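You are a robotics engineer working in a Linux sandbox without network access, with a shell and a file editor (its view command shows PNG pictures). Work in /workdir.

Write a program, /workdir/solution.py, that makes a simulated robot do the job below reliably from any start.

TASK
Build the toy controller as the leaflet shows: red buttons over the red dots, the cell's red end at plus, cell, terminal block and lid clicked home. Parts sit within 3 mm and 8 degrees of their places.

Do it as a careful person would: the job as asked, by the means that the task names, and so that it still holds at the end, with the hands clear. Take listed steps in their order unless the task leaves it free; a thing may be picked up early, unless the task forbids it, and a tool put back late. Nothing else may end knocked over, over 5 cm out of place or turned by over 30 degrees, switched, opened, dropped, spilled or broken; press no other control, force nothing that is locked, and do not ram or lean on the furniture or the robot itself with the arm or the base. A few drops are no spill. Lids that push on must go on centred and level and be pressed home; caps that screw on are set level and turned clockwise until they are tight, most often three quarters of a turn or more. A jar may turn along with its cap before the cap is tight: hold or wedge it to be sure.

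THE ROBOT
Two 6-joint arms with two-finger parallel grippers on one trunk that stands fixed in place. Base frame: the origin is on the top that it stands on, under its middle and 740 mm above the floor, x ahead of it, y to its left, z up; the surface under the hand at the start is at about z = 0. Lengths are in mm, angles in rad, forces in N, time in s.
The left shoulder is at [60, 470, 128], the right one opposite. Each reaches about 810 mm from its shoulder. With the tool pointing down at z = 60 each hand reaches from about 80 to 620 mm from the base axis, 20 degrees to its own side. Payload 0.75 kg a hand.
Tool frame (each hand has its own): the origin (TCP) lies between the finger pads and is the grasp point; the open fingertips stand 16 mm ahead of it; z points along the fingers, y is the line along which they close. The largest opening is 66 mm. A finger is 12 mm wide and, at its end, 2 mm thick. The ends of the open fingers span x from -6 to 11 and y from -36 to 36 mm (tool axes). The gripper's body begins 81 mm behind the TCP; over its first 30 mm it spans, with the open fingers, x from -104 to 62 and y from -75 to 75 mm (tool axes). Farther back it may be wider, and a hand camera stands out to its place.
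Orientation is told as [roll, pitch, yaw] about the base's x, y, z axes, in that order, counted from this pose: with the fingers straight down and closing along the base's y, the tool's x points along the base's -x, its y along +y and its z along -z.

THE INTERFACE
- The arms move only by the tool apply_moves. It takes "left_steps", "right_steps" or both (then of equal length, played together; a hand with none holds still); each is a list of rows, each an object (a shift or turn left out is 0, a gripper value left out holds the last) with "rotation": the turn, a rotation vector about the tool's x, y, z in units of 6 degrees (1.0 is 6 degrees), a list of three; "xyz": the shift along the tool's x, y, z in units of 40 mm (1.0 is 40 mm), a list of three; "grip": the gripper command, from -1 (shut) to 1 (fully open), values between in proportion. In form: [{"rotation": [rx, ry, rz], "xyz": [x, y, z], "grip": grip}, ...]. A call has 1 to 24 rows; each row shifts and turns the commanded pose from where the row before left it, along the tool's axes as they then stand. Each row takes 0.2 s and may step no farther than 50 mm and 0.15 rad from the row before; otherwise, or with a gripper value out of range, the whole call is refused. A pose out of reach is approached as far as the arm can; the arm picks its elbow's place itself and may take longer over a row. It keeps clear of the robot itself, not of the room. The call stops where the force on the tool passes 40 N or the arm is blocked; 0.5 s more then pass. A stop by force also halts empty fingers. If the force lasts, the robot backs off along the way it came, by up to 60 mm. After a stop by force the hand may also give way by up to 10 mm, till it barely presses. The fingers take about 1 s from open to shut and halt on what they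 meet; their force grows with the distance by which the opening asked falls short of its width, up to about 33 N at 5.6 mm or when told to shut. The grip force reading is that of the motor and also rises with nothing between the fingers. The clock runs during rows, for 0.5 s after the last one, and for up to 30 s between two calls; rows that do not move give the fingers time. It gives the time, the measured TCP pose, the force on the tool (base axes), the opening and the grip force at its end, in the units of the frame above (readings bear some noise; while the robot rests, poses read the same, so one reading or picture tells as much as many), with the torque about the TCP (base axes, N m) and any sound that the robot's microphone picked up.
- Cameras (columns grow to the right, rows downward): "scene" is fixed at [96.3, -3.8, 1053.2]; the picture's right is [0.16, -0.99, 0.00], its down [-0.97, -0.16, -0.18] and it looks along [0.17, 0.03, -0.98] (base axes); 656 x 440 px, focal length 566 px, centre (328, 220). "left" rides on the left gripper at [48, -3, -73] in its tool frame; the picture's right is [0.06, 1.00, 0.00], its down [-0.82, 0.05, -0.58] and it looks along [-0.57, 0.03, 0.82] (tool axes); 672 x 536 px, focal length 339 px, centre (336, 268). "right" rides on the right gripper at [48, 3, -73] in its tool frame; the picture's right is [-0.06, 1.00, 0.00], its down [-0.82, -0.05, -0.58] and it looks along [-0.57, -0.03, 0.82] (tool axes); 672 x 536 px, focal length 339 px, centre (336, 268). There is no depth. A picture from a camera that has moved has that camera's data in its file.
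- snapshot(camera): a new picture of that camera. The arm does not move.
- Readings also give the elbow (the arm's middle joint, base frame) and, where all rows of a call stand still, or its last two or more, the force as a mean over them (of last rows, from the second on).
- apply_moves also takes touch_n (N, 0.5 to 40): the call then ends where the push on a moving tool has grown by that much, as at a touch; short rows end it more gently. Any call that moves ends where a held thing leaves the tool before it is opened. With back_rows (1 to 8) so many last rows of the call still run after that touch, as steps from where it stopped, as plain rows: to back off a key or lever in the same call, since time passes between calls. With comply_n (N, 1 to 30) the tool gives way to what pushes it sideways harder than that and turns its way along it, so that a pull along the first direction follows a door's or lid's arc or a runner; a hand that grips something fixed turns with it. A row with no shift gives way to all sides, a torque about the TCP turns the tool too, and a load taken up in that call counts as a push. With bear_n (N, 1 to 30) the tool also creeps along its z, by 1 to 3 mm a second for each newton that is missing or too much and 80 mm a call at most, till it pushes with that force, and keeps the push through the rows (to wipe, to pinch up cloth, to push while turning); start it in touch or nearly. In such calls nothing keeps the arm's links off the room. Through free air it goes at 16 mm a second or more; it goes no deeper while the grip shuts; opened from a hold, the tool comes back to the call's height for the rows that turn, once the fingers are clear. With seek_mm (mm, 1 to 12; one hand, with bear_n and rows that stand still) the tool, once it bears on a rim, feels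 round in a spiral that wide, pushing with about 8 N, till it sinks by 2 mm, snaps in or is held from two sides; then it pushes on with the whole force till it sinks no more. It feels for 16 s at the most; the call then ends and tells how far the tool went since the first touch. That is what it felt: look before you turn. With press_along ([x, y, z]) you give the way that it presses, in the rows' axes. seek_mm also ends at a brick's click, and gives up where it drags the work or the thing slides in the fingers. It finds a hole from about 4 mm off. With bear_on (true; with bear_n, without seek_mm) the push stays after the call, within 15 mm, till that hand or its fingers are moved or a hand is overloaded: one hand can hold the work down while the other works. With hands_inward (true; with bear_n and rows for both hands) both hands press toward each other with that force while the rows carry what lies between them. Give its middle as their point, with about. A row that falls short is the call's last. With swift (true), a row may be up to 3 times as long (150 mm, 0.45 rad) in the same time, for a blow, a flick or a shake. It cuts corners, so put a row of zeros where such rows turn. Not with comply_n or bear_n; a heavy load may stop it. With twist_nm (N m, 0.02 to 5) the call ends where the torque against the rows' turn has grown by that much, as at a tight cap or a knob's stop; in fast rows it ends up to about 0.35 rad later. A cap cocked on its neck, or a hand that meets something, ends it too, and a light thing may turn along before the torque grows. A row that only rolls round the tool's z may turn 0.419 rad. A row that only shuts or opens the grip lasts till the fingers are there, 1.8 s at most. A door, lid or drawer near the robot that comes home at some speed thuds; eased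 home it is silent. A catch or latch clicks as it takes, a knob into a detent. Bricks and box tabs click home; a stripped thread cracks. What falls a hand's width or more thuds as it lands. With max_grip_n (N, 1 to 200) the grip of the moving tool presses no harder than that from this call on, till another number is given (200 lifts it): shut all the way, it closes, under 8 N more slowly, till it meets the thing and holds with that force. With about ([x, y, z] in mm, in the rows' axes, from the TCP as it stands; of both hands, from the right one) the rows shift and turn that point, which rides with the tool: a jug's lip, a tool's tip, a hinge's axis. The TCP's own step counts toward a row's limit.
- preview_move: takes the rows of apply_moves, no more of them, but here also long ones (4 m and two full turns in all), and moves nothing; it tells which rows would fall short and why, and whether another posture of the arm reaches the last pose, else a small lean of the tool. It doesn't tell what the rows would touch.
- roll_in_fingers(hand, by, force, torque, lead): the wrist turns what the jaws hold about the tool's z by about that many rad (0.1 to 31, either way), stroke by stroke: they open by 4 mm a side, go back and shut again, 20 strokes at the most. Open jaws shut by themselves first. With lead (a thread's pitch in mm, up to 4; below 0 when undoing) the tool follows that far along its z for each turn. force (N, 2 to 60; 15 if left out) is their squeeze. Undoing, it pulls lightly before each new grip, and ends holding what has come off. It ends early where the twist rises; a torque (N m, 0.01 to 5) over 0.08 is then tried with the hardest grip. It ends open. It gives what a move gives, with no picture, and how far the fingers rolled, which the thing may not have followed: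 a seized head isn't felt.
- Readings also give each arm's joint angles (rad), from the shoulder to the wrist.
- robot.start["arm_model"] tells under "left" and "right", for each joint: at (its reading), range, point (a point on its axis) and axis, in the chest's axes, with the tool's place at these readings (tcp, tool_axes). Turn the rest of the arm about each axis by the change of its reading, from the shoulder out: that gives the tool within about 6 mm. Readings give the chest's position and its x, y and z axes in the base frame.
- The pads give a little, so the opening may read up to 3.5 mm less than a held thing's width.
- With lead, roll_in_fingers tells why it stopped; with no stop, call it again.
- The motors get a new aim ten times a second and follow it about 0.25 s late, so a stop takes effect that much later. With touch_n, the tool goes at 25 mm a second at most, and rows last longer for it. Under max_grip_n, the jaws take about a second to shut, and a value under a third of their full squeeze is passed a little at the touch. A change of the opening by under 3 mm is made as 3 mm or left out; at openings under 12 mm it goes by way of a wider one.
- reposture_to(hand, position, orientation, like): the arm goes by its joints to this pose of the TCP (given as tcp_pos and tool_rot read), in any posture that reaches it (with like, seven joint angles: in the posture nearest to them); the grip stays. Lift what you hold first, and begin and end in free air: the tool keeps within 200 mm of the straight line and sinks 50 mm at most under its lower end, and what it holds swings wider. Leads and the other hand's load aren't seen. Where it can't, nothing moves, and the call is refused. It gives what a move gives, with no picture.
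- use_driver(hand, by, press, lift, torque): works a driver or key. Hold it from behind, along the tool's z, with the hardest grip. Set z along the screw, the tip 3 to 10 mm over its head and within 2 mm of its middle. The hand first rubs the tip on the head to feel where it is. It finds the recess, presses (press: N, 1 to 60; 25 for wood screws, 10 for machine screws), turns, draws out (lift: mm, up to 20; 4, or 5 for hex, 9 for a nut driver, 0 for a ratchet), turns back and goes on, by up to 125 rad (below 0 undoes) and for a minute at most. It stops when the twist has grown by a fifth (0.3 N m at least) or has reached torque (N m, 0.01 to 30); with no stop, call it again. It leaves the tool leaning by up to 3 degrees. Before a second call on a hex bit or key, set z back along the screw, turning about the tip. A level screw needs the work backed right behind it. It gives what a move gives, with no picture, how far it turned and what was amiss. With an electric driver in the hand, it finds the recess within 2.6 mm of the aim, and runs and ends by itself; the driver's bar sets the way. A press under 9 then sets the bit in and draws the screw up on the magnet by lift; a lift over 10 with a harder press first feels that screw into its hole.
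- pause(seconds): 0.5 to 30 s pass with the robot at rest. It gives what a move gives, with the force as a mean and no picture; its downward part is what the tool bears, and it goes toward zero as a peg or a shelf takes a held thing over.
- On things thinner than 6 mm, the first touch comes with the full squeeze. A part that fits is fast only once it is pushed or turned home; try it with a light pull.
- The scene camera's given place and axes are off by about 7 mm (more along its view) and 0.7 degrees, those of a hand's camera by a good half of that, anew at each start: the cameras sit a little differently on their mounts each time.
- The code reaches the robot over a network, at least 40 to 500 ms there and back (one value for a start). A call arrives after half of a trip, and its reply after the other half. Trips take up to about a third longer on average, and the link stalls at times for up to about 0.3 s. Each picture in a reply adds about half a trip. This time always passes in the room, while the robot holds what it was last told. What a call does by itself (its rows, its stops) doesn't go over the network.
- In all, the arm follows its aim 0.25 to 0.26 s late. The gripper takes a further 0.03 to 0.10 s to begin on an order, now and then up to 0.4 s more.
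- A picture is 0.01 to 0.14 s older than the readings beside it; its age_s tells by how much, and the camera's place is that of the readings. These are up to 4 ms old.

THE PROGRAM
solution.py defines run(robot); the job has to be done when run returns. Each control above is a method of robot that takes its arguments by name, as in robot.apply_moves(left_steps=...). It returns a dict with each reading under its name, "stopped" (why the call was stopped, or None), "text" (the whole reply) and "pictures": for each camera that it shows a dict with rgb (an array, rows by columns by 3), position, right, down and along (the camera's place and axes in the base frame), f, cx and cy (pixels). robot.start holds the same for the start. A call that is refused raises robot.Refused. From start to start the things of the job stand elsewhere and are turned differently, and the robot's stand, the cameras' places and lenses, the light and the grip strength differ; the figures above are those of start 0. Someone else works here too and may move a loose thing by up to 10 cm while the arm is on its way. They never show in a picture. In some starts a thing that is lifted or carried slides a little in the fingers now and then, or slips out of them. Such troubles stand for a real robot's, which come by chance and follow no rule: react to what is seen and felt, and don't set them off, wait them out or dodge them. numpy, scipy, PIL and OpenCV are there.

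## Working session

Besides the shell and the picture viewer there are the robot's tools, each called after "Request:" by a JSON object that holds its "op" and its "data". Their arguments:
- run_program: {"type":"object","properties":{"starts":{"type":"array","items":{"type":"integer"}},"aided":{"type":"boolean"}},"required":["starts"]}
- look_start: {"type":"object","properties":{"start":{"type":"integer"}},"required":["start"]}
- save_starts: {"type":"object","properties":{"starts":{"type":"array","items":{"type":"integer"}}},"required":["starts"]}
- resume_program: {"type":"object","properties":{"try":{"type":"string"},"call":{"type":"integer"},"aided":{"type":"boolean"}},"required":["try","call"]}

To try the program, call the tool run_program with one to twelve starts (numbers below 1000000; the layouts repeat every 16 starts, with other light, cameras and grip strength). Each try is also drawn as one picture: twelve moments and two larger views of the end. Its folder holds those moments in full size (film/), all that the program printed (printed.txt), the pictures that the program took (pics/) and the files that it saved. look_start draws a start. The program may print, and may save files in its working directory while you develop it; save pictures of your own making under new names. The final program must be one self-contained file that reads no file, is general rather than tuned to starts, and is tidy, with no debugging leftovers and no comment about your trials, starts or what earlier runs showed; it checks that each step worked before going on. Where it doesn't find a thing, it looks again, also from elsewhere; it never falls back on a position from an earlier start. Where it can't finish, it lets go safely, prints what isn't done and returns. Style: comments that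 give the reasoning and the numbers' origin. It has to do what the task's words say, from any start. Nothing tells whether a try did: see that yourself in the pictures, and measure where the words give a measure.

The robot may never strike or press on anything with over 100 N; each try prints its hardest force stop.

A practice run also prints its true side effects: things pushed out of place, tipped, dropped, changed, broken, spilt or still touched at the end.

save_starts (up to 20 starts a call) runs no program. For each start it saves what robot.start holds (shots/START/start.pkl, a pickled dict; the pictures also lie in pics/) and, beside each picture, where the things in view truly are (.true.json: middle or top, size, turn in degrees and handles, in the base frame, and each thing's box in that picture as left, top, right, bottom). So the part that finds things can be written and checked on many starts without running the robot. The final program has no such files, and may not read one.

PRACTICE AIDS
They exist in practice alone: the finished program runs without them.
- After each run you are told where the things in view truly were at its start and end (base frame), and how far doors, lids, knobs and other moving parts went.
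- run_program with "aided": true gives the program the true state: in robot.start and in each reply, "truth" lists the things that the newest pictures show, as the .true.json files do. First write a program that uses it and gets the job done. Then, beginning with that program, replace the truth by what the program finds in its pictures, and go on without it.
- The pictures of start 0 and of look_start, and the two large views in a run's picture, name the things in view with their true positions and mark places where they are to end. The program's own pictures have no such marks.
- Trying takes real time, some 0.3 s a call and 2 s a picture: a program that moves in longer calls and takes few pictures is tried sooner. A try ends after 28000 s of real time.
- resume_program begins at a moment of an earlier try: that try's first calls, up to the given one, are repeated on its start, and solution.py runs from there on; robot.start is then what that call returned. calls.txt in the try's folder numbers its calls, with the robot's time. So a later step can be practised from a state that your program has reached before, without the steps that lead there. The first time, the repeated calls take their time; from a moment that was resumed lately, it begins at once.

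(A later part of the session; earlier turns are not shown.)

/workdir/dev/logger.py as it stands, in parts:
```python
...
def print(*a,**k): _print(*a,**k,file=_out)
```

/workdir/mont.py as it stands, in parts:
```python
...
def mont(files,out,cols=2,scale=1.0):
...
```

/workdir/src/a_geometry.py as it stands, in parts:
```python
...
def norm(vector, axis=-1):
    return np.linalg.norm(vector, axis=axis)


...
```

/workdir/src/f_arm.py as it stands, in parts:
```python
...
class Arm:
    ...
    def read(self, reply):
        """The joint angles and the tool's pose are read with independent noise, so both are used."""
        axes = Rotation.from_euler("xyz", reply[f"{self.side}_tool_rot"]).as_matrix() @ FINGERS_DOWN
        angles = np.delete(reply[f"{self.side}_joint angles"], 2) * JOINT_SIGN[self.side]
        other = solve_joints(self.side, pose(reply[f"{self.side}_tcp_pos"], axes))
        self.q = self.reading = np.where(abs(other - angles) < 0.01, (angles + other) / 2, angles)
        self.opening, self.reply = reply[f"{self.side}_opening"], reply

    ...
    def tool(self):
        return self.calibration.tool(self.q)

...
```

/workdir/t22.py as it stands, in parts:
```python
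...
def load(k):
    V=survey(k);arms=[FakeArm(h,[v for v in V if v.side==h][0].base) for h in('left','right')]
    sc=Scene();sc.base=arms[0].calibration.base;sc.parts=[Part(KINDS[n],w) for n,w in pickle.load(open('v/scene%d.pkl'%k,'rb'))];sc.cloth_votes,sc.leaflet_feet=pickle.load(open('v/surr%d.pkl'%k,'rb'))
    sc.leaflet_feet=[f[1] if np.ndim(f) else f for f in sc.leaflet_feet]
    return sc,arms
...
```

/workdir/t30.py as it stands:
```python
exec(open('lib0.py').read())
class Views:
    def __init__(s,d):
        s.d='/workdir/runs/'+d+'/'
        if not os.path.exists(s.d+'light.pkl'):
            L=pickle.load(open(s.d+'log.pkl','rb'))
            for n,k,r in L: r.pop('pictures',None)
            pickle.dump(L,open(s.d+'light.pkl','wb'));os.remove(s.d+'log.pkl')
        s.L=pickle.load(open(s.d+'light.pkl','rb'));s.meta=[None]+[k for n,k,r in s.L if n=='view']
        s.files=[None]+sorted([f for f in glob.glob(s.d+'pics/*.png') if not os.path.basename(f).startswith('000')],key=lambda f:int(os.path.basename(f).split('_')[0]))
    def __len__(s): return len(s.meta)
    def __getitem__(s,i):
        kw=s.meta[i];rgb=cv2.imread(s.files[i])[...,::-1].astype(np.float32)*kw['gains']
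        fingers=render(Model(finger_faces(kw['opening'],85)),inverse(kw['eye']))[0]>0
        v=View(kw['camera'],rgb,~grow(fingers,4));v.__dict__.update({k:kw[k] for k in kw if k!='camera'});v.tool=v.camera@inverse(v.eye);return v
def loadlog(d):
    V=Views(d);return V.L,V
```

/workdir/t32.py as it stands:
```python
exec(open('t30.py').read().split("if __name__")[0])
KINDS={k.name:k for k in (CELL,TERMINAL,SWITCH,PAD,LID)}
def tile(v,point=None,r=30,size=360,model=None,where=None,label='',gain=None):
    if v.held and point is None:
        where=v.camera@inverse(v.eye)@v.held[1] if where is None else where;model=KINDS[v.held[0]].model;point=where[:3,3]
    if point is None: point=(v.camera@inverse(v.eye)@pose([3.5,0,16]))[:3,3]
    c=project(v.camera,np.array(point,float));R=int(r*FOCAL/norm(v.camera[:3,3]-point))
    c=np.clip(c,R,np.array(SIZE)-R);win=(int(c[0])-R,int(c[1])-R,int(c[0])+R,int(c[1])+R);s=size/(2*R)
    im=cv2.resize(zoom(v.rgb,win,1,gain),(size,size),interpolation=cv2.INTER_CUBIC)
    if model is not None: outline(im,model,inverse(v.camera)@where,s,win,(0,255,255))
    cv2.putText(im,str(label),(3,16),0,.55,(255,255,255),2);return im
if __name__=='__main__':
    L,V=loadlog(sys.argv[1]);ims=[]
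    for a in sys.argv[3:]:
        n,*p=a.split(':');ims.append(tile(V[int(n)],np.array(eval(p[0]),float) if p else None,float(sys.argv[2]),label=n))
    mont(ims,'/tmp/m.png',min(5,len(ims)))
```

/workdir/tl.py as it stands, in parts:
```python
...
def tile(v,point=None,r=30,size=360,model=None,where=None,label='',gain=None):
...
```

View /tmp/m.png

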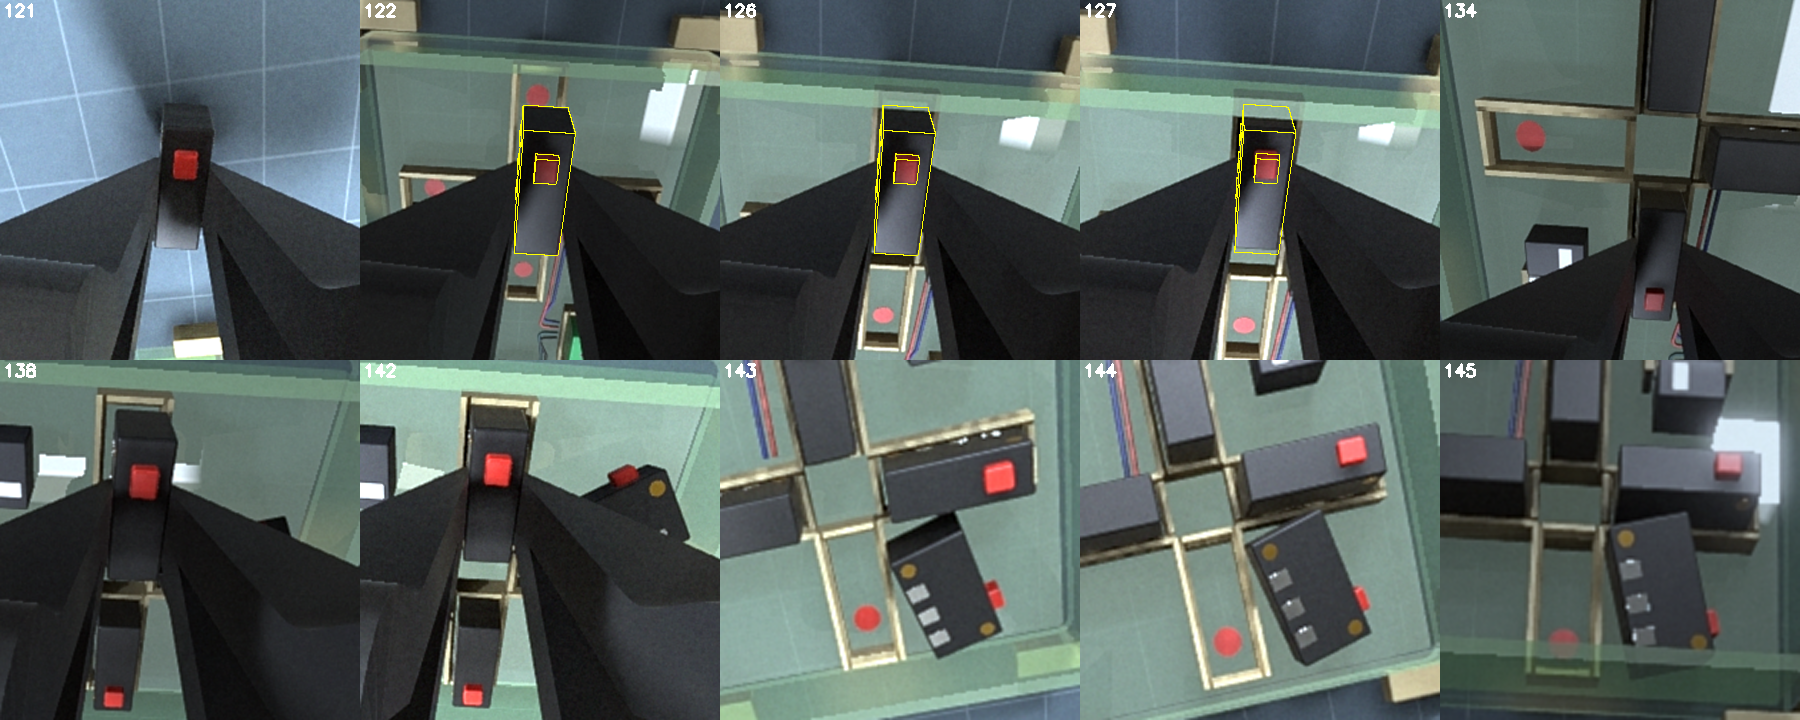

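```bash
cd /workdir; export OMP_NUM_THREADS=1 OPENBLAS_NUM_THREADS=1; cat > t50.py <<'EOF'
exec(open('tl.py').read())
L,V=loadlog('016_start6')
ims=[]
for n in (126,127,119):
    v=V[n];w=v.tool@v.held[1];print(v.held[1].round(2))
    v2=copy.copy(v);v2.held=None
    ims.append(tile(v2,w[:3,3],24,600,label=n,gain=2.2))
for n in (126,127,119):
    v=V[n];ims.append(tile(v,None,24,600,label=n,gain=2.2))
mont(ims,'/tmp/m.png',3,1)
for e in L:
    if e[0]=='snapshot': last=e
print([k for k in L[-1][2]])
EOF
python3 t50.py
```

```text
[[ 1.   -0.    0.    3.38]
 [-0.   -1.   -0.   -0.  ]
 [ 0.    0.   -1.   17.83]
 [ 0.    0.    0.    1.  ]]
[[ 1.   -0.    0.    3.38]
 [-0.   -1.   -0.    0.03]
 [ 0.    0.   -1.   16.39]
 [ 0.    0.    0.    1.  ]]
[[-1.   -0.    0.01  2.64]
 [-0.    1.    0.    0.  ]
 [-0.01  0.   -1.   15.9 ]
 [ 0.    0.    0.    1.  ]]
['stopped', 'text', 't', 'left_tcp_pos', 'left_tool_rot', 'left_ft_force', 'left_ft_torque', 'left_opening', 'left_grasp_force', 'left_joint angles', 'left_elbow', 'right_tcp_pos', 'right_tool_rot', 'right_ft_force', 'right_ft_torque', 'right_opening', 'right_grasp_force', 'right_joint angles', 'right_elbow', "left joints allow a turn about the tool's z of", 'chest position', 'chest axes', 'truth']
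```

View /tmp/m.png

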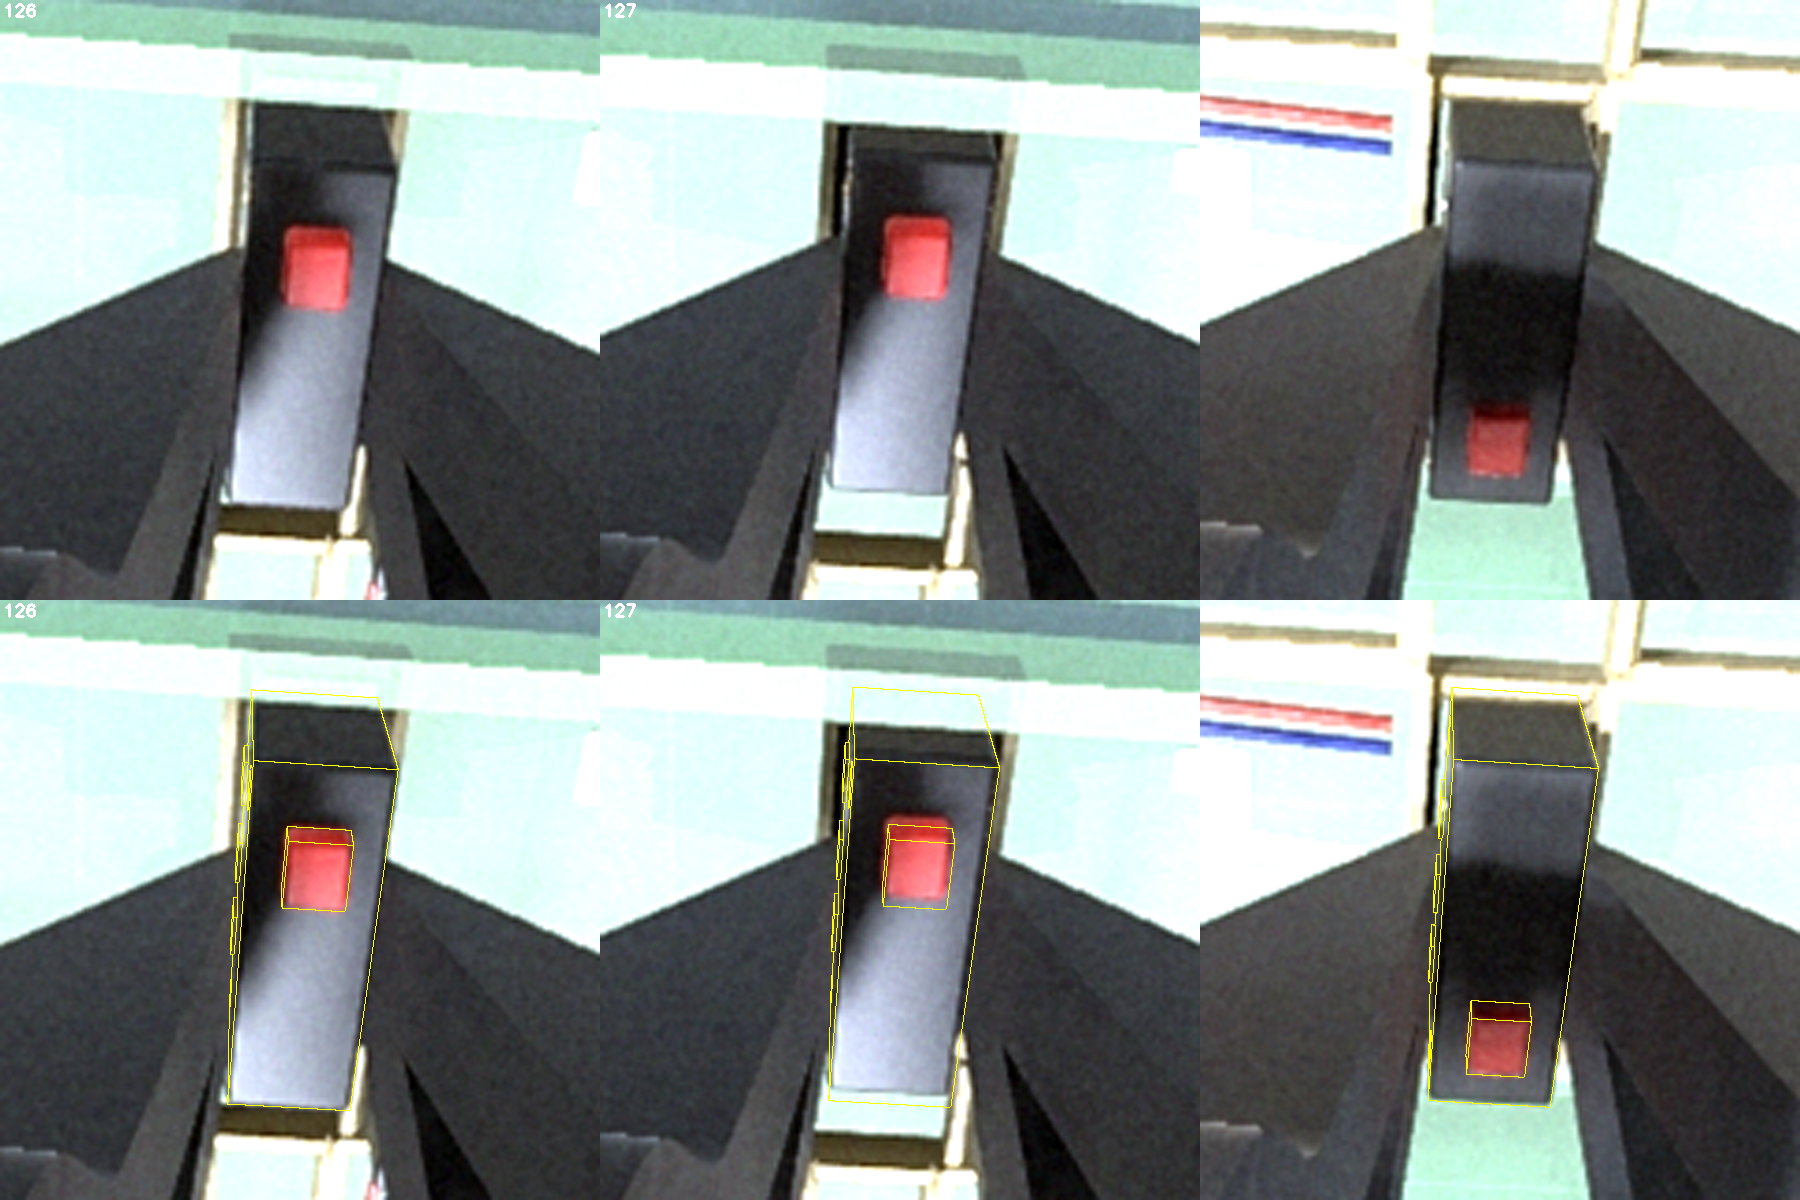

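```bash
cd /workdir; export OMP_NUM_THREADS=1 OPENBLAS_NUM_THREADS=1; cat > t50.py <<'EOF'
exec(open('tl.py').read())
L,V=loadlog('016_start6')
c=0
for n,k,r in L:
    if n in('view','start'): continue
    c+=1
    if 358<=c<=370 or 340<=c<=345:
        print(c,n,r.get('t'),r.get('left_tcp_pos'),r.get('left_opening'),r.get('left_grasp_force'),r.get('left_ft_force'),r.get('left_ft_torque'),r.get('heard'),[(t['centre'],t.get('yaw'),t.get('tilt')) for t in r.get('truth',[]) if 'switch' in t['name'] and abs(t['centre'][0]-270)<50 and abs(t['centre'][1]-80)<60])
        if c==364: print(r['text'][:900])
print(V.files[126:130])
EOF
python3 t50.py; cat runs/016_start6/pics/*127*.json | head -30; sed -n 360,368p runs/016_start6/calls.txt
```

```text
340 apply_moves 602.6 [310.4, 68.9, 46.6] 8.8 32.5 [0.8, -0.6, 1.9] [0.09, 0.0, 0.01] None [([306.0, 72.0, 32.0], 0.0, 1)]
341 snapshot None None None None None None None [([306.0, 72.0, 32.0], 0.0, 1)]
342 apply_moves 605.0 [309.9, 68.6, 38.7] 8.8 32.6 [1.0, -0.9, 2.5] [0.05, 0.01, 0.07] None [([305.0, 72.0, 24.0], 0.0, 1)]
343 snapshot None None None None None None None [([305.0, 72.0, 24.0], 0.0, 1)]
344 apply_moves 606.8 [309.8, 69.1, 37.9] 18.7 0.0 [0.0, -0.9, 1.9] [0.02, -0.04, 0.07] None [([305.0, 72.0, 23.0], 0.0, 0)]
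345 apply_moves 608.3 [309.8, 70.4, 82.4] 18.7 0.1 [0.2, -0.2, -3.5] [-0.09, -0.04, -0.05] None [([305.0, 72.0, 23.0], 0.0, 0)]
358 snapshot None None None None None None None [([282.0, 94.0, 31.0], 90.0, 1), ([305.0, 72.0, 23.0], 0.0, 0)]
359 apply_moves 631.2 [285.5, 88.9, 48.8] 8.8 33.8 [-0.1, -0.5, 1.6] [0.03, 0.0, 0.04] None [([284.0, 96.0, 32.0], 90.0, 1), ([305.0, 72.0, 23.0], 0.0, 0)]
360 snapshot None None None None None None None [([283.0, 95.0, 32.0], 90.0, 1), ([305.0, 72.0, 23.0], 0.0, 0)]
361 apply_moves 633.8 [284.4, 88.8, 48.2] 8.8 33.3 [0.6, -0.5, 1.1] [0.07, 0.06, -0.03] None [([282.0, 96.0, 31.0], 90.0, 1), ([305.0, 73.0, 23.0], 0.0, 0)]
362 snapshot None None None None None None None [([282.0, 96.0, 31.0], 90.0, 1), ([305.0, 73.0, 23.0], 0.0, 0)]
363 apply_moves 636.3 [284.1, 87.5, 40.1] 8.8 32.9 [0.5, 0.7, 6.8] [0.12, 0.11, -0.01] None [([282.0, 95.0, 23.0], 90.0, 1), ([305.0, 72.0, 23.0], 0.0, 0)]
364 snapshot None None None None None None None [([282.0, 95.0, 23.0], 90.0, 1), ([305.0, 72.0, 23.0], 0.0, 0)]
taken
365 apply_moves 638.0 [284.1, 87.8, 37.3] 18.7 0.1 [-0.4, 0.0, 2.2] [0.05, 0.02, 0.04] None [([282.0, 95.0, 23.0], 90.0, 0), ([305.0, 72.0, 23.0], 0.0, 0)]
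366 apply_moves 639.6 [283.9, 89.0, 82.5] 18.7 0.0 [1.0, -1.1, -3.6] [-0.05, -0.04, 0.05] None [([282.0, 95.0, 23.0], 90.0, 0), ([305.0, 72.0, 23.0], 0.0, 0)]
367 apply_moves 641.9 [418.7, 218.2, 82.8] 26.8 0.1 [5.7, -4.9, -0.7] [-0.01, 0.07, -0.04] None [([282.0, 95.0, 23.0], 90.0, 0), ([305.0, 72.0, 23.0], 0.0, 0)]
368 snapshot None None None None None None None [([282.0, 95.0, 23.0], 90.0, 0), ([305.0, 72.0, 23.0], 0.0, 0)]
369 apply_moves 647.2 [417.8, 219.0, 45.2] 18.7 0.1 [0.4, 0.6, 2.1] [0.05, 0.06, -0.01] None [([282.0, 95.0, 23.0], 90.0, 0), ([305.0, 72.0, 23.0], 0.0, 0)]
370 apply_moves 648.5 [415.2, 219.1, 37.3] 18.7 0.1 [1.5, -0.7, 1.3] [0.04, 0.03, 0.05] None [([282.0, 95.0, 23.0], 90.0, 0), ([305.0, 72.0, 23.0], 0.0, 0)]
['/workdir/runs/016_start6/pics/407_left.png', '/workdir/runs/016_start6/pics/409_left.png', '/workdir/runs/016_start6/pics/413_left.png', '/workdir/runs/016_start6/pics/417_left.png']
360 631.5 s snapshot
361 633.8 s apply_moves
362 634.0 s snapshot
363 636.3 s apply_moves
364 636.5 s snapshot
365 638.0 s apply_moves
366 639.6 s apply_moves
367 641.9 s apply_moves
368 642.1 s snapshotcat: 'runs/016_start6/pics/*127*.json': No such file or directory
```

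```bash
cd /workdir; export OMP_NUM_THREADS=1 OPENBLAS_NUM_THREADS=1; cat > t50.py <<'EOF'
exec(open('tl.py').read())
L,V=loadlog('016_start6')
c=0
for n,k,r in L:
    if n in('view','start'): continue
    c+=1
    if 368<=c<=396:
        print(c,n[:5],r.get('t'),r.get('left_tcp_pos'),r.get('left_tool_rot'),r.get('left_opening'),r.get('left_ft_force'),r.get('heard'),[(t['centre'],t.get('yaw'),t.get('tilt')) for t in r.get('truth',[]) if 'switch' in t['name'] and abs(t['centre'][0]-270)<30 and abs(t['centre'][1]-100)<25])
EOF
python3 t50.py | cut -c1-200;  python3 t32.py 016_start6 45 '130:(-81,0,22)' '131:(-81,0,22)' '132:(-81,0,22)' '133:(-81,0,22)' '134:(-81,0,22)' '137:(-81,0,22)' '138:(-81,0,22)' '139:(-81,0,22)' 
```

```text
368 snaps None None None None None None [([282.0, 95.0, 23.0], 90.0, 0)]
369 apply 647.2 [417.8, 219.0, 45.2] [0.07, 0.019, -0.953] 18.7 [0.4, 0.6, 2.1] None [([282.0, 95.0, 23.0], 90.0, 0)]
370 apply 648.5 [415.2, 219.1, 37.3] [0.064, 0.016, -0.963] 18.7 [1.5, -0.7, 1.3] None [([282.0, 95.0, 23.0], 90.0, 0)]
371 apply 649.7 [414.9, 219.0, 36.9] [0.064, 0.017, -0.967] 8.8 [0.2, 0.1, 4.0] None [([282.0, 95.0, 23.0], 90.0, 0)]
372 snaps None None None None None None [([282.0, 95.0, 23.0], 90.0, 0)]
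373 apply 651.6 [415.4, 218.4, 61.3] [0.067, 0.021, -0.97] 8.8 [0.3, -0.5, -3.4] None [([282.0, 95.0, 23.0], 90.0, 0)]
374 apply 654.1 [282.6, 40.2, 69.6] [0.059, 0.028, -1.611] 8.8 [-0.4, 1.1, 1.7] None [([282.0, 95.0, 23.0], 90.0, 0)]
375 snaps None None None None None None [([282.0, 95.0, 23.0], 90.0, 0)]
376 apply 656.9 [285.8, 43.3, 49.8] [0.061, 0.033, -1.611] 8.8 [-0.2, -0.4, 1.3] None [([282.0, 95.0, 23.0], 90.0, 0)]
377 snaps None None None None None None [([282.0, 95.0, 23.0], 90.0, 0)]
378 apply 659.8 [284.2, 42.3, 49.7] [0.059, 0.024, -1.606] 8.8 [-0.8, -0.6, 2.3] None [([282.0, 95.0, 23.0], 90.0, 0)]
379 snaps None None None None None None [([282.0, 95.0, 23.0], 90.0, 0)]
380 apply 662.6 [283.7, 40.9, 49.8] [0.064, 0.021, -1.602] 8.8 [0.8, -0.7, 2.0] None [([282.0, 95.0, 23.0], 90.0, 0)]
381 snaps None None None None None None [([282.0, 95.0, 23.0], 90.0, 0)]
382 apply 665.2 [283.8, 41.3, 40.4] [0.063, 0.026, -1.604] 8.8 [-0.2, 1.7, 7.1] None [([282.0, 95.0, 23.0], 90.0, 0)]
383 snaps None None None None None None [([282.0, 95.0, 23.0], 90.0, 0)]
384 apply 667.2 [283.0, 40.8, 37.6] [0.061, 0.028, -1.607] 18.7 [-1.3, 3.2, 1.0] None [([282.0, 95.0, 23.0], 90.0, 0)]
385 apply 668.8 [282.6, 42.8, 82.2] [0.059, 0.033, -1.611] 18.7 [0.6, -0.5, -3.3] None [([282.0, 95.0, 23.0], 90.0, 0)]
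386 apply 673.2 [409.9, 284.2, 84.3] [0.068, -0.032, -0.118] 26.8 [6.5, -3.0, -1.4] None [([282.0, 95.0, 23.0], 90.0, 0)]
387 snaps None None None None None None [([282.0, 95.0, 23.0], 90.0, 0)]
388 apply 677.9 [409.9, 284.1, 46.8] [0.066, -0.033, -0.119] 18.7 [-0.3, -0.4, 2.7] None [([282.0, 95.0, 23.0], 90.0, 0)]
389 apply 679.4 [408.9, 282.2, 36.0] [0.066, -0.033, -0.117] 18.7 [1.5, 0.2, 2.4] None [([282.0, 95.0, 23.0], 90.0, 0)]
390 apply 680.6 [408.6, 282.3, 35.7] [0.066, -0.033, -0.117] 8.8 [1.8, -0.5, 5.0] None [([282.0, 95.0, 23.0], 90.0, 0)]
391 snaps None None None None None None [([282.0, 95.0, 23.0], 90.0, 0)]
392 apply 682.6 [411.6, 282.1, 61.6] [0.073, -0.037, -0.124] 8.8 [-0.1, -1.1, -4.0] None [([282.0, 95.0, 23.0], 90.0, 0)]
393 apply 685.2 [268.0, 72.2, 69.9] [0.03, -0.061, -0.037] 8.8 [0.1, -1.1, 1.3] None [([282.0, 95.0, 23.0], 90.0, 0)]
394 snaps None None None None None None [([282.0, 95.0, 23.0], 90.0, 0)]
395 apply 687.9 [266.4, 68.8, 50.5] [0.023, -0.065, -0.047] 8.8 [0.8, -0.8, 3.5] None [([277.0, 92.0, 28.0], 103.0, 40)]
396 snaps None None None None None None [([276.0, 94.0, 25.0], 109.0, 75)]
```

View /tmp/m.png

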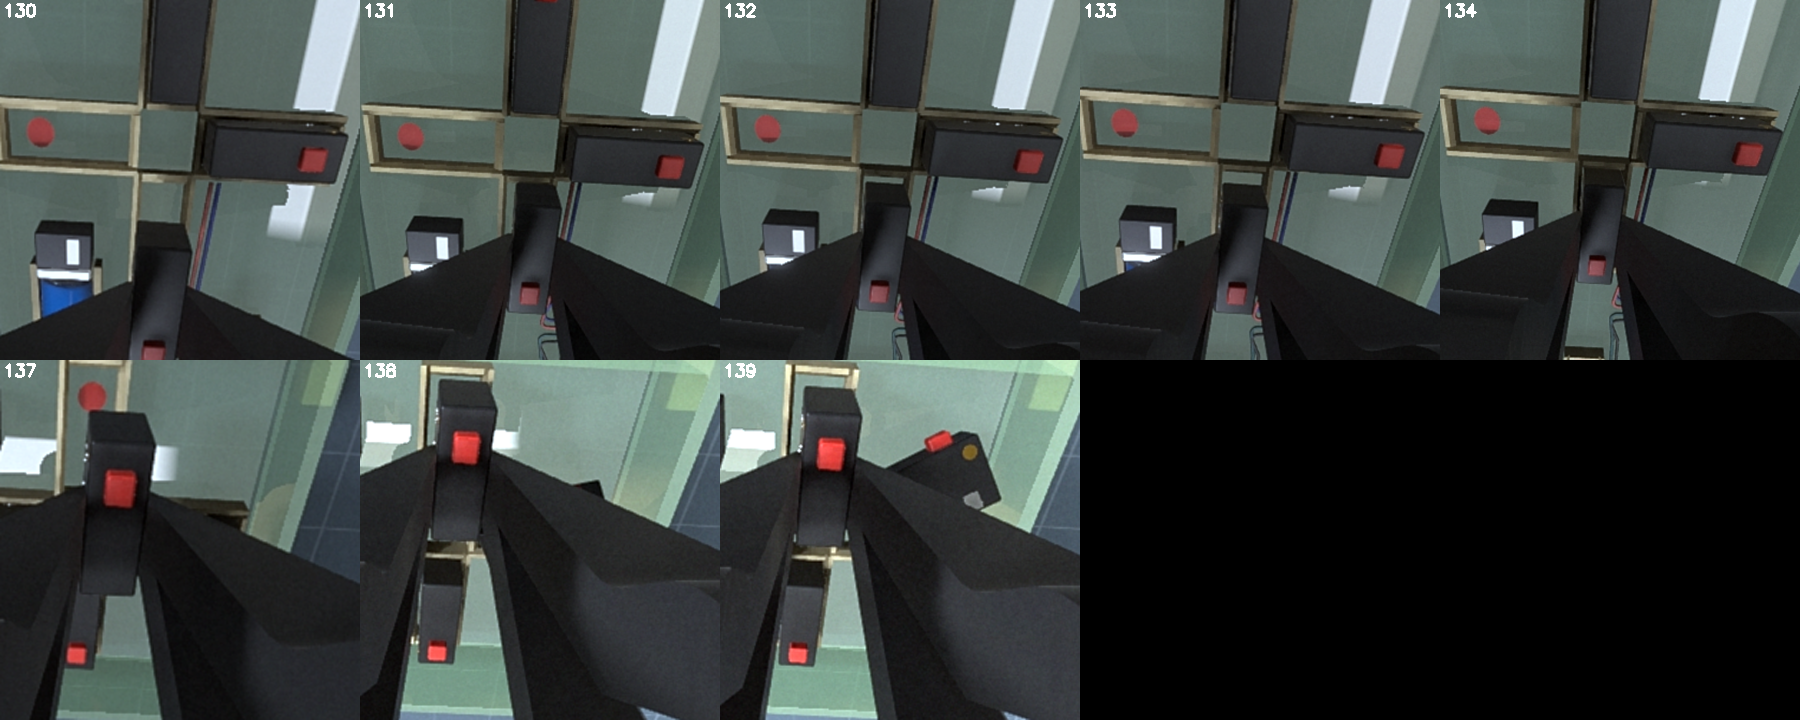

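```bash
cd /workdir; export OMP_NUM_THREADS=1 OPENBLAS_NUM_THREADS=1; cat > t54.py <<'EOF'
import pickle,sys,glob,numpy as np
for d in sorted(glob.glob('runs/01[2-9]_*')+glob.glob('runs/0[2-9]*_*')):
    if len(sys.argv)>1 and not any(a in d for a in sys.argv[1:]): continue
    try: L=pickle.load(open(d+'/light.pkl','rb'))
    except Exception as e: continue
    prev=None;c=0;t=0;tcp={}
    for n,k,r in L:
        if n=='view': continue
        c+=n!='start';t=r.get('t',t);old=dict(tcp)
        for s in('left','right'):
            if s+'_tcp_pos' in r: tcp[s]=np.array(r[s+'_tcp_pos']);tcp[s+'o']=r[s+'_opening']
        tr=r.get('truth')
        if tr is None: continue
        if prev is not None and n!='snapshot' and len(prev)==len(tr):
            for a,b in zip(prev,tr):
                if a['name']!=b['name'] or 'centre' not in a: continue
                p,q=np.array(a['centre']),np.array(b['centre'])
                if np.linalg.norm(p-q)>3:
                    dist=[min(np.linalg.norm(x[s]-[0,0,14]-p) for s in('left','right')) for x in (old,tcp)]
                    if dist[0]>19+25*('lid' in a['name']): print(d[5:],'call',c,'t',t,a['name'],p,q,a.get('yaw'),b.get('yaw'),a.get('tilt'),b.get('tilt'),'hand dist',np.round(dist),'open',tcp['lefto'],tcp['righto'])
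        prev=tr
EOF
python3 t54.py | cut -c1-190 | grep -v "016_start7" | head -60
```

```text
013_start0 call 93 t 163.5 large micro switch [336. 147.  20.] [310. 215.  20.] 100.0 104.0 0 0 hand dist [65. 81.] open 30.8 66.0
013_start1 call 307 t 495.2 large micro switch [284.  -5.  23.] [284.  -5.  34.] 90.0 90.0 0 3 hand dist [35. 37.] open 8.8 66.0
013_start1 call 309 t 498.1 large micro switch [284.  -5.  34.] [287.  -5.  30.] 90.0 89.0 3 2 hand dist [34. 33.] open 8.8 66.0
013_start1 call 315 t 506.9 large micro switch [285.  -5.  30.] [284.  -5.  27.] 89.0 89.0 2 4 hand dist [36. 38.] open 8.9 66.0
013_start1 call 317 t 509.5 large micro switch [284.  -5.  27.] [282.  -4.  23.] 89.0 90.0 4 0 hand dist [37. 38.] open 8.8 66.0
013_start1 call 405 t 657.6 large micro switch [283.  -5.  23.] [283.  -4.  34.] 90.0 90.0 0 4 hand dist [32. 33.] open 8.8 66.0
013_start1 call 405 t 657.6 large micro switch [260. -28.  23.] [260. -27.  32.] -180.0 -180.0 0 4 hand dist [41. 43.] open 8.8 66.0
013_start1 call 407 t 660.5 large micro switch [283.  -4.  34.] [283.  -5.  23.] 90.0 90.0 4 0 hand dist [31. 32.] open 8.8 66.0
013_start1 call 407 t 660.5 large micro switch [260. -27.  32.] [260. -28.  23.] -180.0 180.0 4 0 hand dist [41. 40.] open 8.8 66.0
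013_start1 call 475 t 764.3 large micro switch [283.  -5.  23.] [282.  -5.  34.] 90.0 90.0 0 3 hand dist [56. 56.] open 9.4 66.0
013_start1 call 475 t 764.3 large micro switch [306. -28.  23.] [305. -28.  33.] 0.0 0.0 0 3 hand dist [40. 42.] open 9.4 66.0
013_start1 call 475 t 764.3 large micro switch [260. -28.  23.] [259. -28.  34.] 180.0 180.0 0 3 hand dist [40. 40.] open 9.4 66.0
013_start1 call 477 t 767.5 large micro switch [282.  -5.  35.] [284.  -5.  23.] 90.0 89.0 3 0 hand dist [56. 54.] open 9.8 66.0
013_start1 call 477 t 767.5 large micro switch [305. -28.  34.] [307. -28.  23.] 0.0 -1.0 3 0 hand dist [40. 39.] open 9.8 66.0
013_start1 call 477 t 767.5 large micro switch [259. -28.  34.] [261. -28.  23.] 180.0 179.0 3 0 hand dist [40. 40.] open 9.8 66.0
013_start1 call 479 t 770.7 large micro switch [284.  -5.  23.] [287. -14.  23.] 89.0 90.0 0 0 hand dist [53. 62.] open 10.2 66.0
013_start1 call 479 t 770.7 large micro switch [307. -28.  23.] [309. -37.  23.] -1.0 0.0 0 0 hand dist [38. 44.] open 10.2 66.0
013_start1 call 479 t 770.7 large micro switch [261. -28.  23.] [263. -37.  23.] 179.0 180.0 0 0 hand dist [37. 46.] open 10.2 66.0
013_start1 call 479 t 770.7 large micro switch [320.  97.  20.] [322.  88.  20.] 137.0 137.0 0 0 hand dist [159. 167.] open 10.2 66.0
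013_start1 call 479 t 770.7 large micro switch [426. 210.  20.] [429. 202.  20.] 136.0 136.0 0 0 hand dist [303. 310.] open 10.2 66.0
013_start1 call 479 t 770.7 large micro switch [319.  48.  20.] [322.  40.  20.] -104.0 -103.0 0 0 hand dist [112. 120.] open 10.2 66.0
013_start1 call 479 t 770.7 wooden key pad [ 345. -312.   21.] [ 339. -325.   18.] -43.0 -26.0 0 60 hand dist [152. 152.] open 10.2 66.0
013_start1 call 479 t 770.7 wooden key pad [ 417. -245.   21.] [ 419. -224.   21.] -179.0 -179.0 0 180 hand dist [226. 221.] open 10.2 66.0
013_start1 call 479 t 770.7 wooden key pad [ 427. -378.   21.] [ 436. -359.   21.] 169.0 169.0 0 180 hand dist [174. 174.] open 10.2 66.0
013_start1 call 479 t 770.7 wooden key pad [ 450. -336.   21.] [ 450. -315.   21.] -174.0 -174.0 0 180 hand dist [201. 201.] open 10.2 66.0
013_start1 call 479 t 770.7 wooden key pad [ 297. -239.   21.] [ 314. -280.   21.] 24.0 24.0 0 180 hand dist [182. 173.] open 10.2 66.0
013_start1 call 479 t 770.7 wooden key pad [ 303. -413.   21.] [ 339. -426.   21.] 83.0 85.0 0 180 hand dist [117. 117.] open 10.2 66.0
013_start1 call 479 t 770.7 wooden key pad [ 256. -336.   21.] [ 259. -345.   21.] 122.0 122.0 0 0 hand dist [139. 139.] open 10.2 66.0
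013_start1 call 479 t 770.7 wooden key pad [ 318. -351.   21.] [ 298. -382.   21.] -46.0 -46.0 0 180 hand dist [127. 127.] open 10.2 66.0
013_start1 call 480 t 772.4 large micro switch [287. -14.  23.] [285. -20.  29.] 90.0 83.0 0 2 hand dist [53. 58.] open 8.9 66.0
013_start1 call 480 t 772.4 large micro switch [309. -37.  23.] [304. -46.  30.] 0.0 -7.0 0 2 hand dist [38. 48.] open 8.9 66.0
013_start1 call 480 t 772.4 large micro switch [263. -37.  23.] [259. -40.  29.] 180.0 173.0 0 2 hand dist [38. 42.] open 8.9 66.0
013_start1 call 525 t 913.7 large micro switch [283. -20.  27.] [284. -22.  31.] 83.0 81.0 5 18 hand dist [44. 37.] open 26.8 66.0
013_start1 call 533 t 925.5 large micro switch [284. -20.  33.] [285. -15.  29.] 80.0 86.0 25 28 hand dist [34. 28.] open 26.8 66.0
013_start1 call 533 t 925.5 large micro switch [303. -45.  30.] [306. -41.  25.] -7.0 -4.0 5 2 hand dist [25. 23.] open 26.8 66.0
013_start1 call 533 t 925.5 large micro switch [258. -39.  26.] [261. -38.  25.] 173.0 176.0 5 2 hand dist [28. 24.] open 26.8 66.0
013_start1 call 882 t 1614.6 large micro switch [260. -41.  25.] [261. -38.  25.] 176.0 176.0 2 2 hand dist [37. 34.] open 65.8 8.8
013_start1 call 886 t 1620.8 large micro switch [285. -15.  27.] [285. -19.  27.] 86.0 86.0 12 12 hand dist [47. 52.] open 65.8 8.8
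013_start1 call 886 t 1620.8 large micro switch [261. -38.  25.] [260. -42.  25.] 176.0 176.0 2 2 hand dist [36. 39.] open 65.8 8.8
013_start1 call 890 t 1626.9 large micro switch [286. -51.  31.] [300. -30. 105.] -92.0 -92.0 5 12 hand dist [22. 59.] open 65.8 8.8
013_start1 call 892 t 1629.7 large micro switch [301. -30. 106.] [296. -28.  81.] -92.0 -90.0 12 14 hand dist [24. 46.] open 65.8 8.8
013_start1 call 894 t 1632.8 large micro switch [296. -28.  81.] [280. -56.  35.] -90.0 -91.0 14 2 hand dist [24. 77.] open 65.8 8.8
013_start1 call 896 t 1636.1 large micro switch [280. -56.  35.] [294. -51.  47.] -91.0 -90.0 2 20 hand dist [22. 20.] open 65.8 8.8
013_start1 call 902 t 1645.4 large micro switch [261. -42.  25.] [263. -46.  25.] 176.0 179.0 2 2 hand dist [35. 39.] open 65.8 8.8
013_start1 call 910 t 1656.2 large micro switch [294. -34. 100.] [280. -57.  40.] -84.0 -87.0 23 16 hand dist [21. 85.] open 65.8 8.8
013_start1 call 912 t 1659.1 large micro switch [281. -57.  40.] [282. -48.  50.] -87.0 -87.0 16 11 hand dist [21.  7.] open 65.8 8.8
013_start1 call 914 t 1662.1 large micro switch [282. -48.  50.] [284. -51.  41.] -87.0 -88.0 11 14 hand dist [19. 27.] open 65.8 8.8
013_start1 call 926 t 1680.7 large micro switch [297. -35.  83.] [274. -58.  43.] -86.0 -88.0 28 20 hand dist [20. 68.] open 65.8 8.9
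013_start1 call 928 t 1683.7 large micro switch [274. -58.  43.] [279. -59.  36.] -88.0 -88.0 20 25 hand dist [20. 28.] open 65.8 8.9
013_start1 call 930 t 1687.0 large micro switch [286. -17.  27.] [286. -12.  26.] 90.0 90.0 12 14 hand dist [53. 44.] open 65.8 8.8
013_start1 call 930 t 1687.0 large micro switch [279. -59.  36.] [294. -50.  48.] -88.0 -85.0 25 36 hand dist [20. 19.] open 65.8 8.8
013_start1 call 930 t 1687.0 large micro switch [264. -42.  25.] [263. -37.  23.] 180.0 -179.0 3 0 hand dist [34. 37.] open 65.8 8.8
013_start1 call 932 t 1690.1 large micro switch [294. -50.  48.] [286. -48.  38.] -85.0 -88.0 36 27 hand dist [22. 30.] open 65.8 8.8
013_start1 call 934 t 1693.2 large micro switch [286. -48.  38.] [286. -52.  38.] -88.0 -89.0 27 18 hand dist [21. 23.] open 65.8 8.8
013_start1 call 936 t 1697.0 large micro switch [286. -53.  38.] [287. -52.  35.] -89.0 -89.0 18 19 hand dist [20. 22.] open 65.8 8.8
013_start1 call 938 t 1699.8 large micro switch [287. -52.  35.] [299. -31. 111.] -89.0 -87.0 19 27 hand dist [19. 61.] open 65.8 8.8
013_start1 call 939 t 1703.9 large micro switch [299. -31. 111.] [329. -28.  99.] -87.0 -5.0 27 8 hand dist [21. 48.] open 65.8 8.8
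013_start1 call 1050 t 1983.8 large micro switch [284. -49.  34.] [286. -52.  27.] -93.0 -92.0 33 18 hand dist [20. 24.] open 66.0 8.8
013_start1 call 1362 t 2588.4 large micro switch [262. -38.  23.] [256. -38.  27.] -180.0 -180.0 0 17 hand dist [41. 29.] open 8.8 66.0
013_start1 call 1694 t 3239.4 large micro switch [311. -37.  26.] [314. -38.  26.] 0.0 0.0 13 16 hand dist [67. 65.] open 18.8 20.5
```

```bash
cd /workdir; export OMP_NUM_THREADS=1 OPENBLAS_NUM_THREADS=1; python3 t54.py 015_ 016_ 014_ 012_ | cut -c1-190 | grep -v "016_start7" | head -50; echo; python3 t54.py 016_start7 | head -8 | cut -c1-190;  python3 t54.py 013_start0 013_start3 013_start4 013_start8 013_start9 | awk '{c[$1]++; if(c[$1]<4) print}' | cut -c1-190
```

```text
015_start4 call 163 t 279.7 wooden key pad [ 409. -183.   21.] [ 450. -213.   18.] -74.0 -39.0 0 90 hand dist [50. 15.] open 66.0 21.8
015_start4 call 451 t 669.1 wooden key pad [255.  75.  40.] [252.  73.  40.] -91.0 -91.0 7 1 hand dist [21. 21.] open 66.0 11.9
016_start11 call 380 t 701.0 large micro switch [180. 378.   9.] [131. 367.   9.] 155.0 154.0 0 0 hand dist [102.  44.] open 27.0 65.7
016_start5 call 44 t 82.6 large micro switch [429. 149.  20.] [373. 179.  20.] 158.0 158.0 0 0 hand dist [282.  91.] open 31.0 65.9
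016_start6 call 395 t 687.9 large micro switch [282.  95.  23.] [277.  92.  28.] 90.0 103.0 0 40 hand dist [42. 33.] open 8.8 66.1
016_start6 call 397 t 690.5 large micro switch [276.  94.  25.] [268.  97.  23.] 109.0 119.0 75 105 hand dist [29. 26.] open 8.8 66.1
016_start6 call 432 t 760.1 large micro switch [264.  95.  22.] [261.  95.  19.] 105.0 100.0 90 90 hand dist [23. 22.] open 18.7 66.1

016_start7 call 179 t 269.3 wooden key pad [ 410. -204.   21.] [ 414. -203.   21.] 93.0 94.0 9 9 hand dist [42. 40.] open 66.0 12.4
016_start7 call 179 t 269.3 wooden key pad [ 290. -237.   20.] [ 294. -237.   21.] -136.0 -136.0 9 9 hand dist [100. 104.] open 66.0 12.4
016_start7 call 181 t 271.5 wooden key pad [ 294. -237.   21.] [ 276. -219.   21.] -136.0 -142.0 9 180 hand dist [101. 116.] open 66.0 12.7
016_start7 call 183 t 275.8 wooden key pad [ 459. -241.   21.] [ 465. -231.   18.] -39.0 -2.0 0 90 hand dist [253. 100.] open 66.0 12.7
016_start7 call 183 t 275.8 wooden key pad [ 492. -193.   21.] [ 515. -196.    5.] -132.0 -5.0 0 67 hand dist [305. 119.] open 66.0 12.7
016_start7 call 186 t 279.9 wooden key pad [ 415. -203.   21.] [ 418. -202.   21.] 94.0 94.0 12 12 hand dist [43. 41.] open 66.0 12.4
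016_start7 call 188 t 282.1 wooden key pad [ 418. -202.   21.] [ 401. -207.   18.] 94.0 86.0 12 90 hand dist [43. 68.] open 66.0 12.4
016_start7 call 195 t 292.5 wooden key pad [ 382. -253.   20.] [ 386. -223.   21.] 0.0 -13.0 8 180 hand dist [67. 89.] open 66.0 21.1
013_start0 call 93 t 163.5 large micro switch [336. 147.  20.] [310. 215.  20.] 100.0 104.0 0 0 hand dist [65. 81.] open 30.8 66.0
013_start3 call 85 t 142.8 large micro switch [ 307. -143.   23.] [ 307. -142.   35.] 0.0 0.0 0 4 hand dist [33. 37.] open 8.8 18.9
013_start3 call 87 t 145.2 large micro switch [ 307. -142.   35.] [ 306. -143.   28.] 0.0 0.0 4 4 hand dist [33. 30.] open 8.8 18.9
013_start3 call 89 t 148.1 large micro switch [ 306. -143.   28.] [ 306. -144.   23.] 0.0 0.0 4 0 hand dist [30. 29.] open 8.8 18.9
013_start4 call 151 t 256.8 wooden key pad [275.  46.  50.] [270.  43.  49.] 13.0 13.0 93 92 hand dist [46. 45.] open 40.3 21.8
013_start4 call 151 t 256.8 wooden key pad [251.  80.  54.] [246.  78.  52.] 41.0 130.0 93 92 hand dist [58. 59.] open 40.3 21.8
013_start4 call 161 t 273.5 large micro switch [215. 388.   9.] [205. 422.   9.] -123.0 -176.0 0 0 hand dist [153. 153.] open 40.3 20.9
013_start8 call 118 t 208.4 wooden key pad [ 325. -219.   53.] [ 327. -222.   52.] -109.0 -101.0 75 75 hand dist [20. 22.] open 66.0 11.8
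013_start8 call 120 t 210.6 wooden key pad [ 327. -222.   52.] [ 330. -222.   50.] -101.0 -101.0 75 76 hand dist [20. 21.] open 66.0 11.8
013_start8 call 122 t 212.4 wooden key pad [ 330. -222.   50.] [ 329. -222.   67.] -101.0 -102.0 76 75 hand dist [20. 19.] open 66.0 11.8
013_start9 call 140 t 246.8 rechargeable cell [259. -35.  21.] [261. -33.  40.] -90.0 -90.0 12 14 hand dist [47. 54.] open 20.7 65.9
013_start9 call 142 t 248.4 rechargeable cell [261. -33.  40.] [262. -34.  29.] -90.0 -90.0 14 12 hand dist [47. 47.] open 20.7 65.9
013_start9 call 143 t 251.0 rechargeable cell [262. -34.  29.] [263. -36.  23.] -90.0 -90.0 12 7 hand dist [46. 46.] open 20.7 65.9
```

```bash
cat /sys/fs/cgroup/memory.events /sys/fs/cgroup/memory.peak /sys/fs/cgroup/memory.max 2>/dev/null; dmesg 2>/dev/null | tail -5; free -m; nproc; ls -la /workdir/runs/016_start14 /workdir/runs/016_start5| head -30; df -h /workdir | tail -1; du -sh /workdir/runs
```

```text
               total        used        free      shared  buff/cache   available
Mem:            3984         312        3490          13         406        3672
Swap:              0           0           0
2
/workdir/runs/016_start14:
total 2212
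drwxr-xr-x  4 agent agent    4096 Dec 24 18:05 .
drwxr-xr-x 45 agent agent    4096 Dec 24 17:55 ..
-rw-r--r--  1 agent agent    3987 Jan  1  1970 calls.txt
-rw-r--r--  1 agent agent    7806 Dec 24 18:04 debug.txt
drwxr-xr-x  2 agent agent    4096 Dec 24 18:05 film
-rw-r--r--  1 agent agent 1509279 Jan  1  1970 film.png
-rw-r--r--  1 agent agent  614694 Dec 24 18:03 light.pkl
drwxr-xr-x  2 agent agent    4096 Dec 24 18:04 pics
-rw-r--r--  1 agent agent       0 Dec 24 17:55 printed.txt
-rw-r--r--  1 agent agent  102541 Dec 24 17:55 solution.py

/workdir/runs/016_start5:
total 3872
drwxr-xr-x  4 agent agent    4096 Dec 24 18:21 .
drwxr-xr-x 45 agent agent    4096 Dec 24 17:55 ..
-rw-r--r--  1 agent agent   11608 Jan  1  1970 calls.txt
-rw-r--r--  1 agent agent   28227 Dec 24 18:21 debug.txt
drwxr-xr-x  2 agent agent    4096 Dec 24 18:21 film
-rw-r--r--  1 agent agent 1615693 Jan  1  1970 film.png
-rw-r--r--  1 agent agent 2155758 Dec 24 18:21 light.pkl
drwxr-xr-x  2 agent agent   20480 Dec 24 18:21 pics
-rw-r--r--  1 agent agent      29 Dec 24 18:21 printed.txt
-rw-r--r--  1 agent agent  102541 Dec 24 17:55 solution.py
/dev/vda        252G  4.2G   77G   6% /
2.6G	/workdir/runs
```

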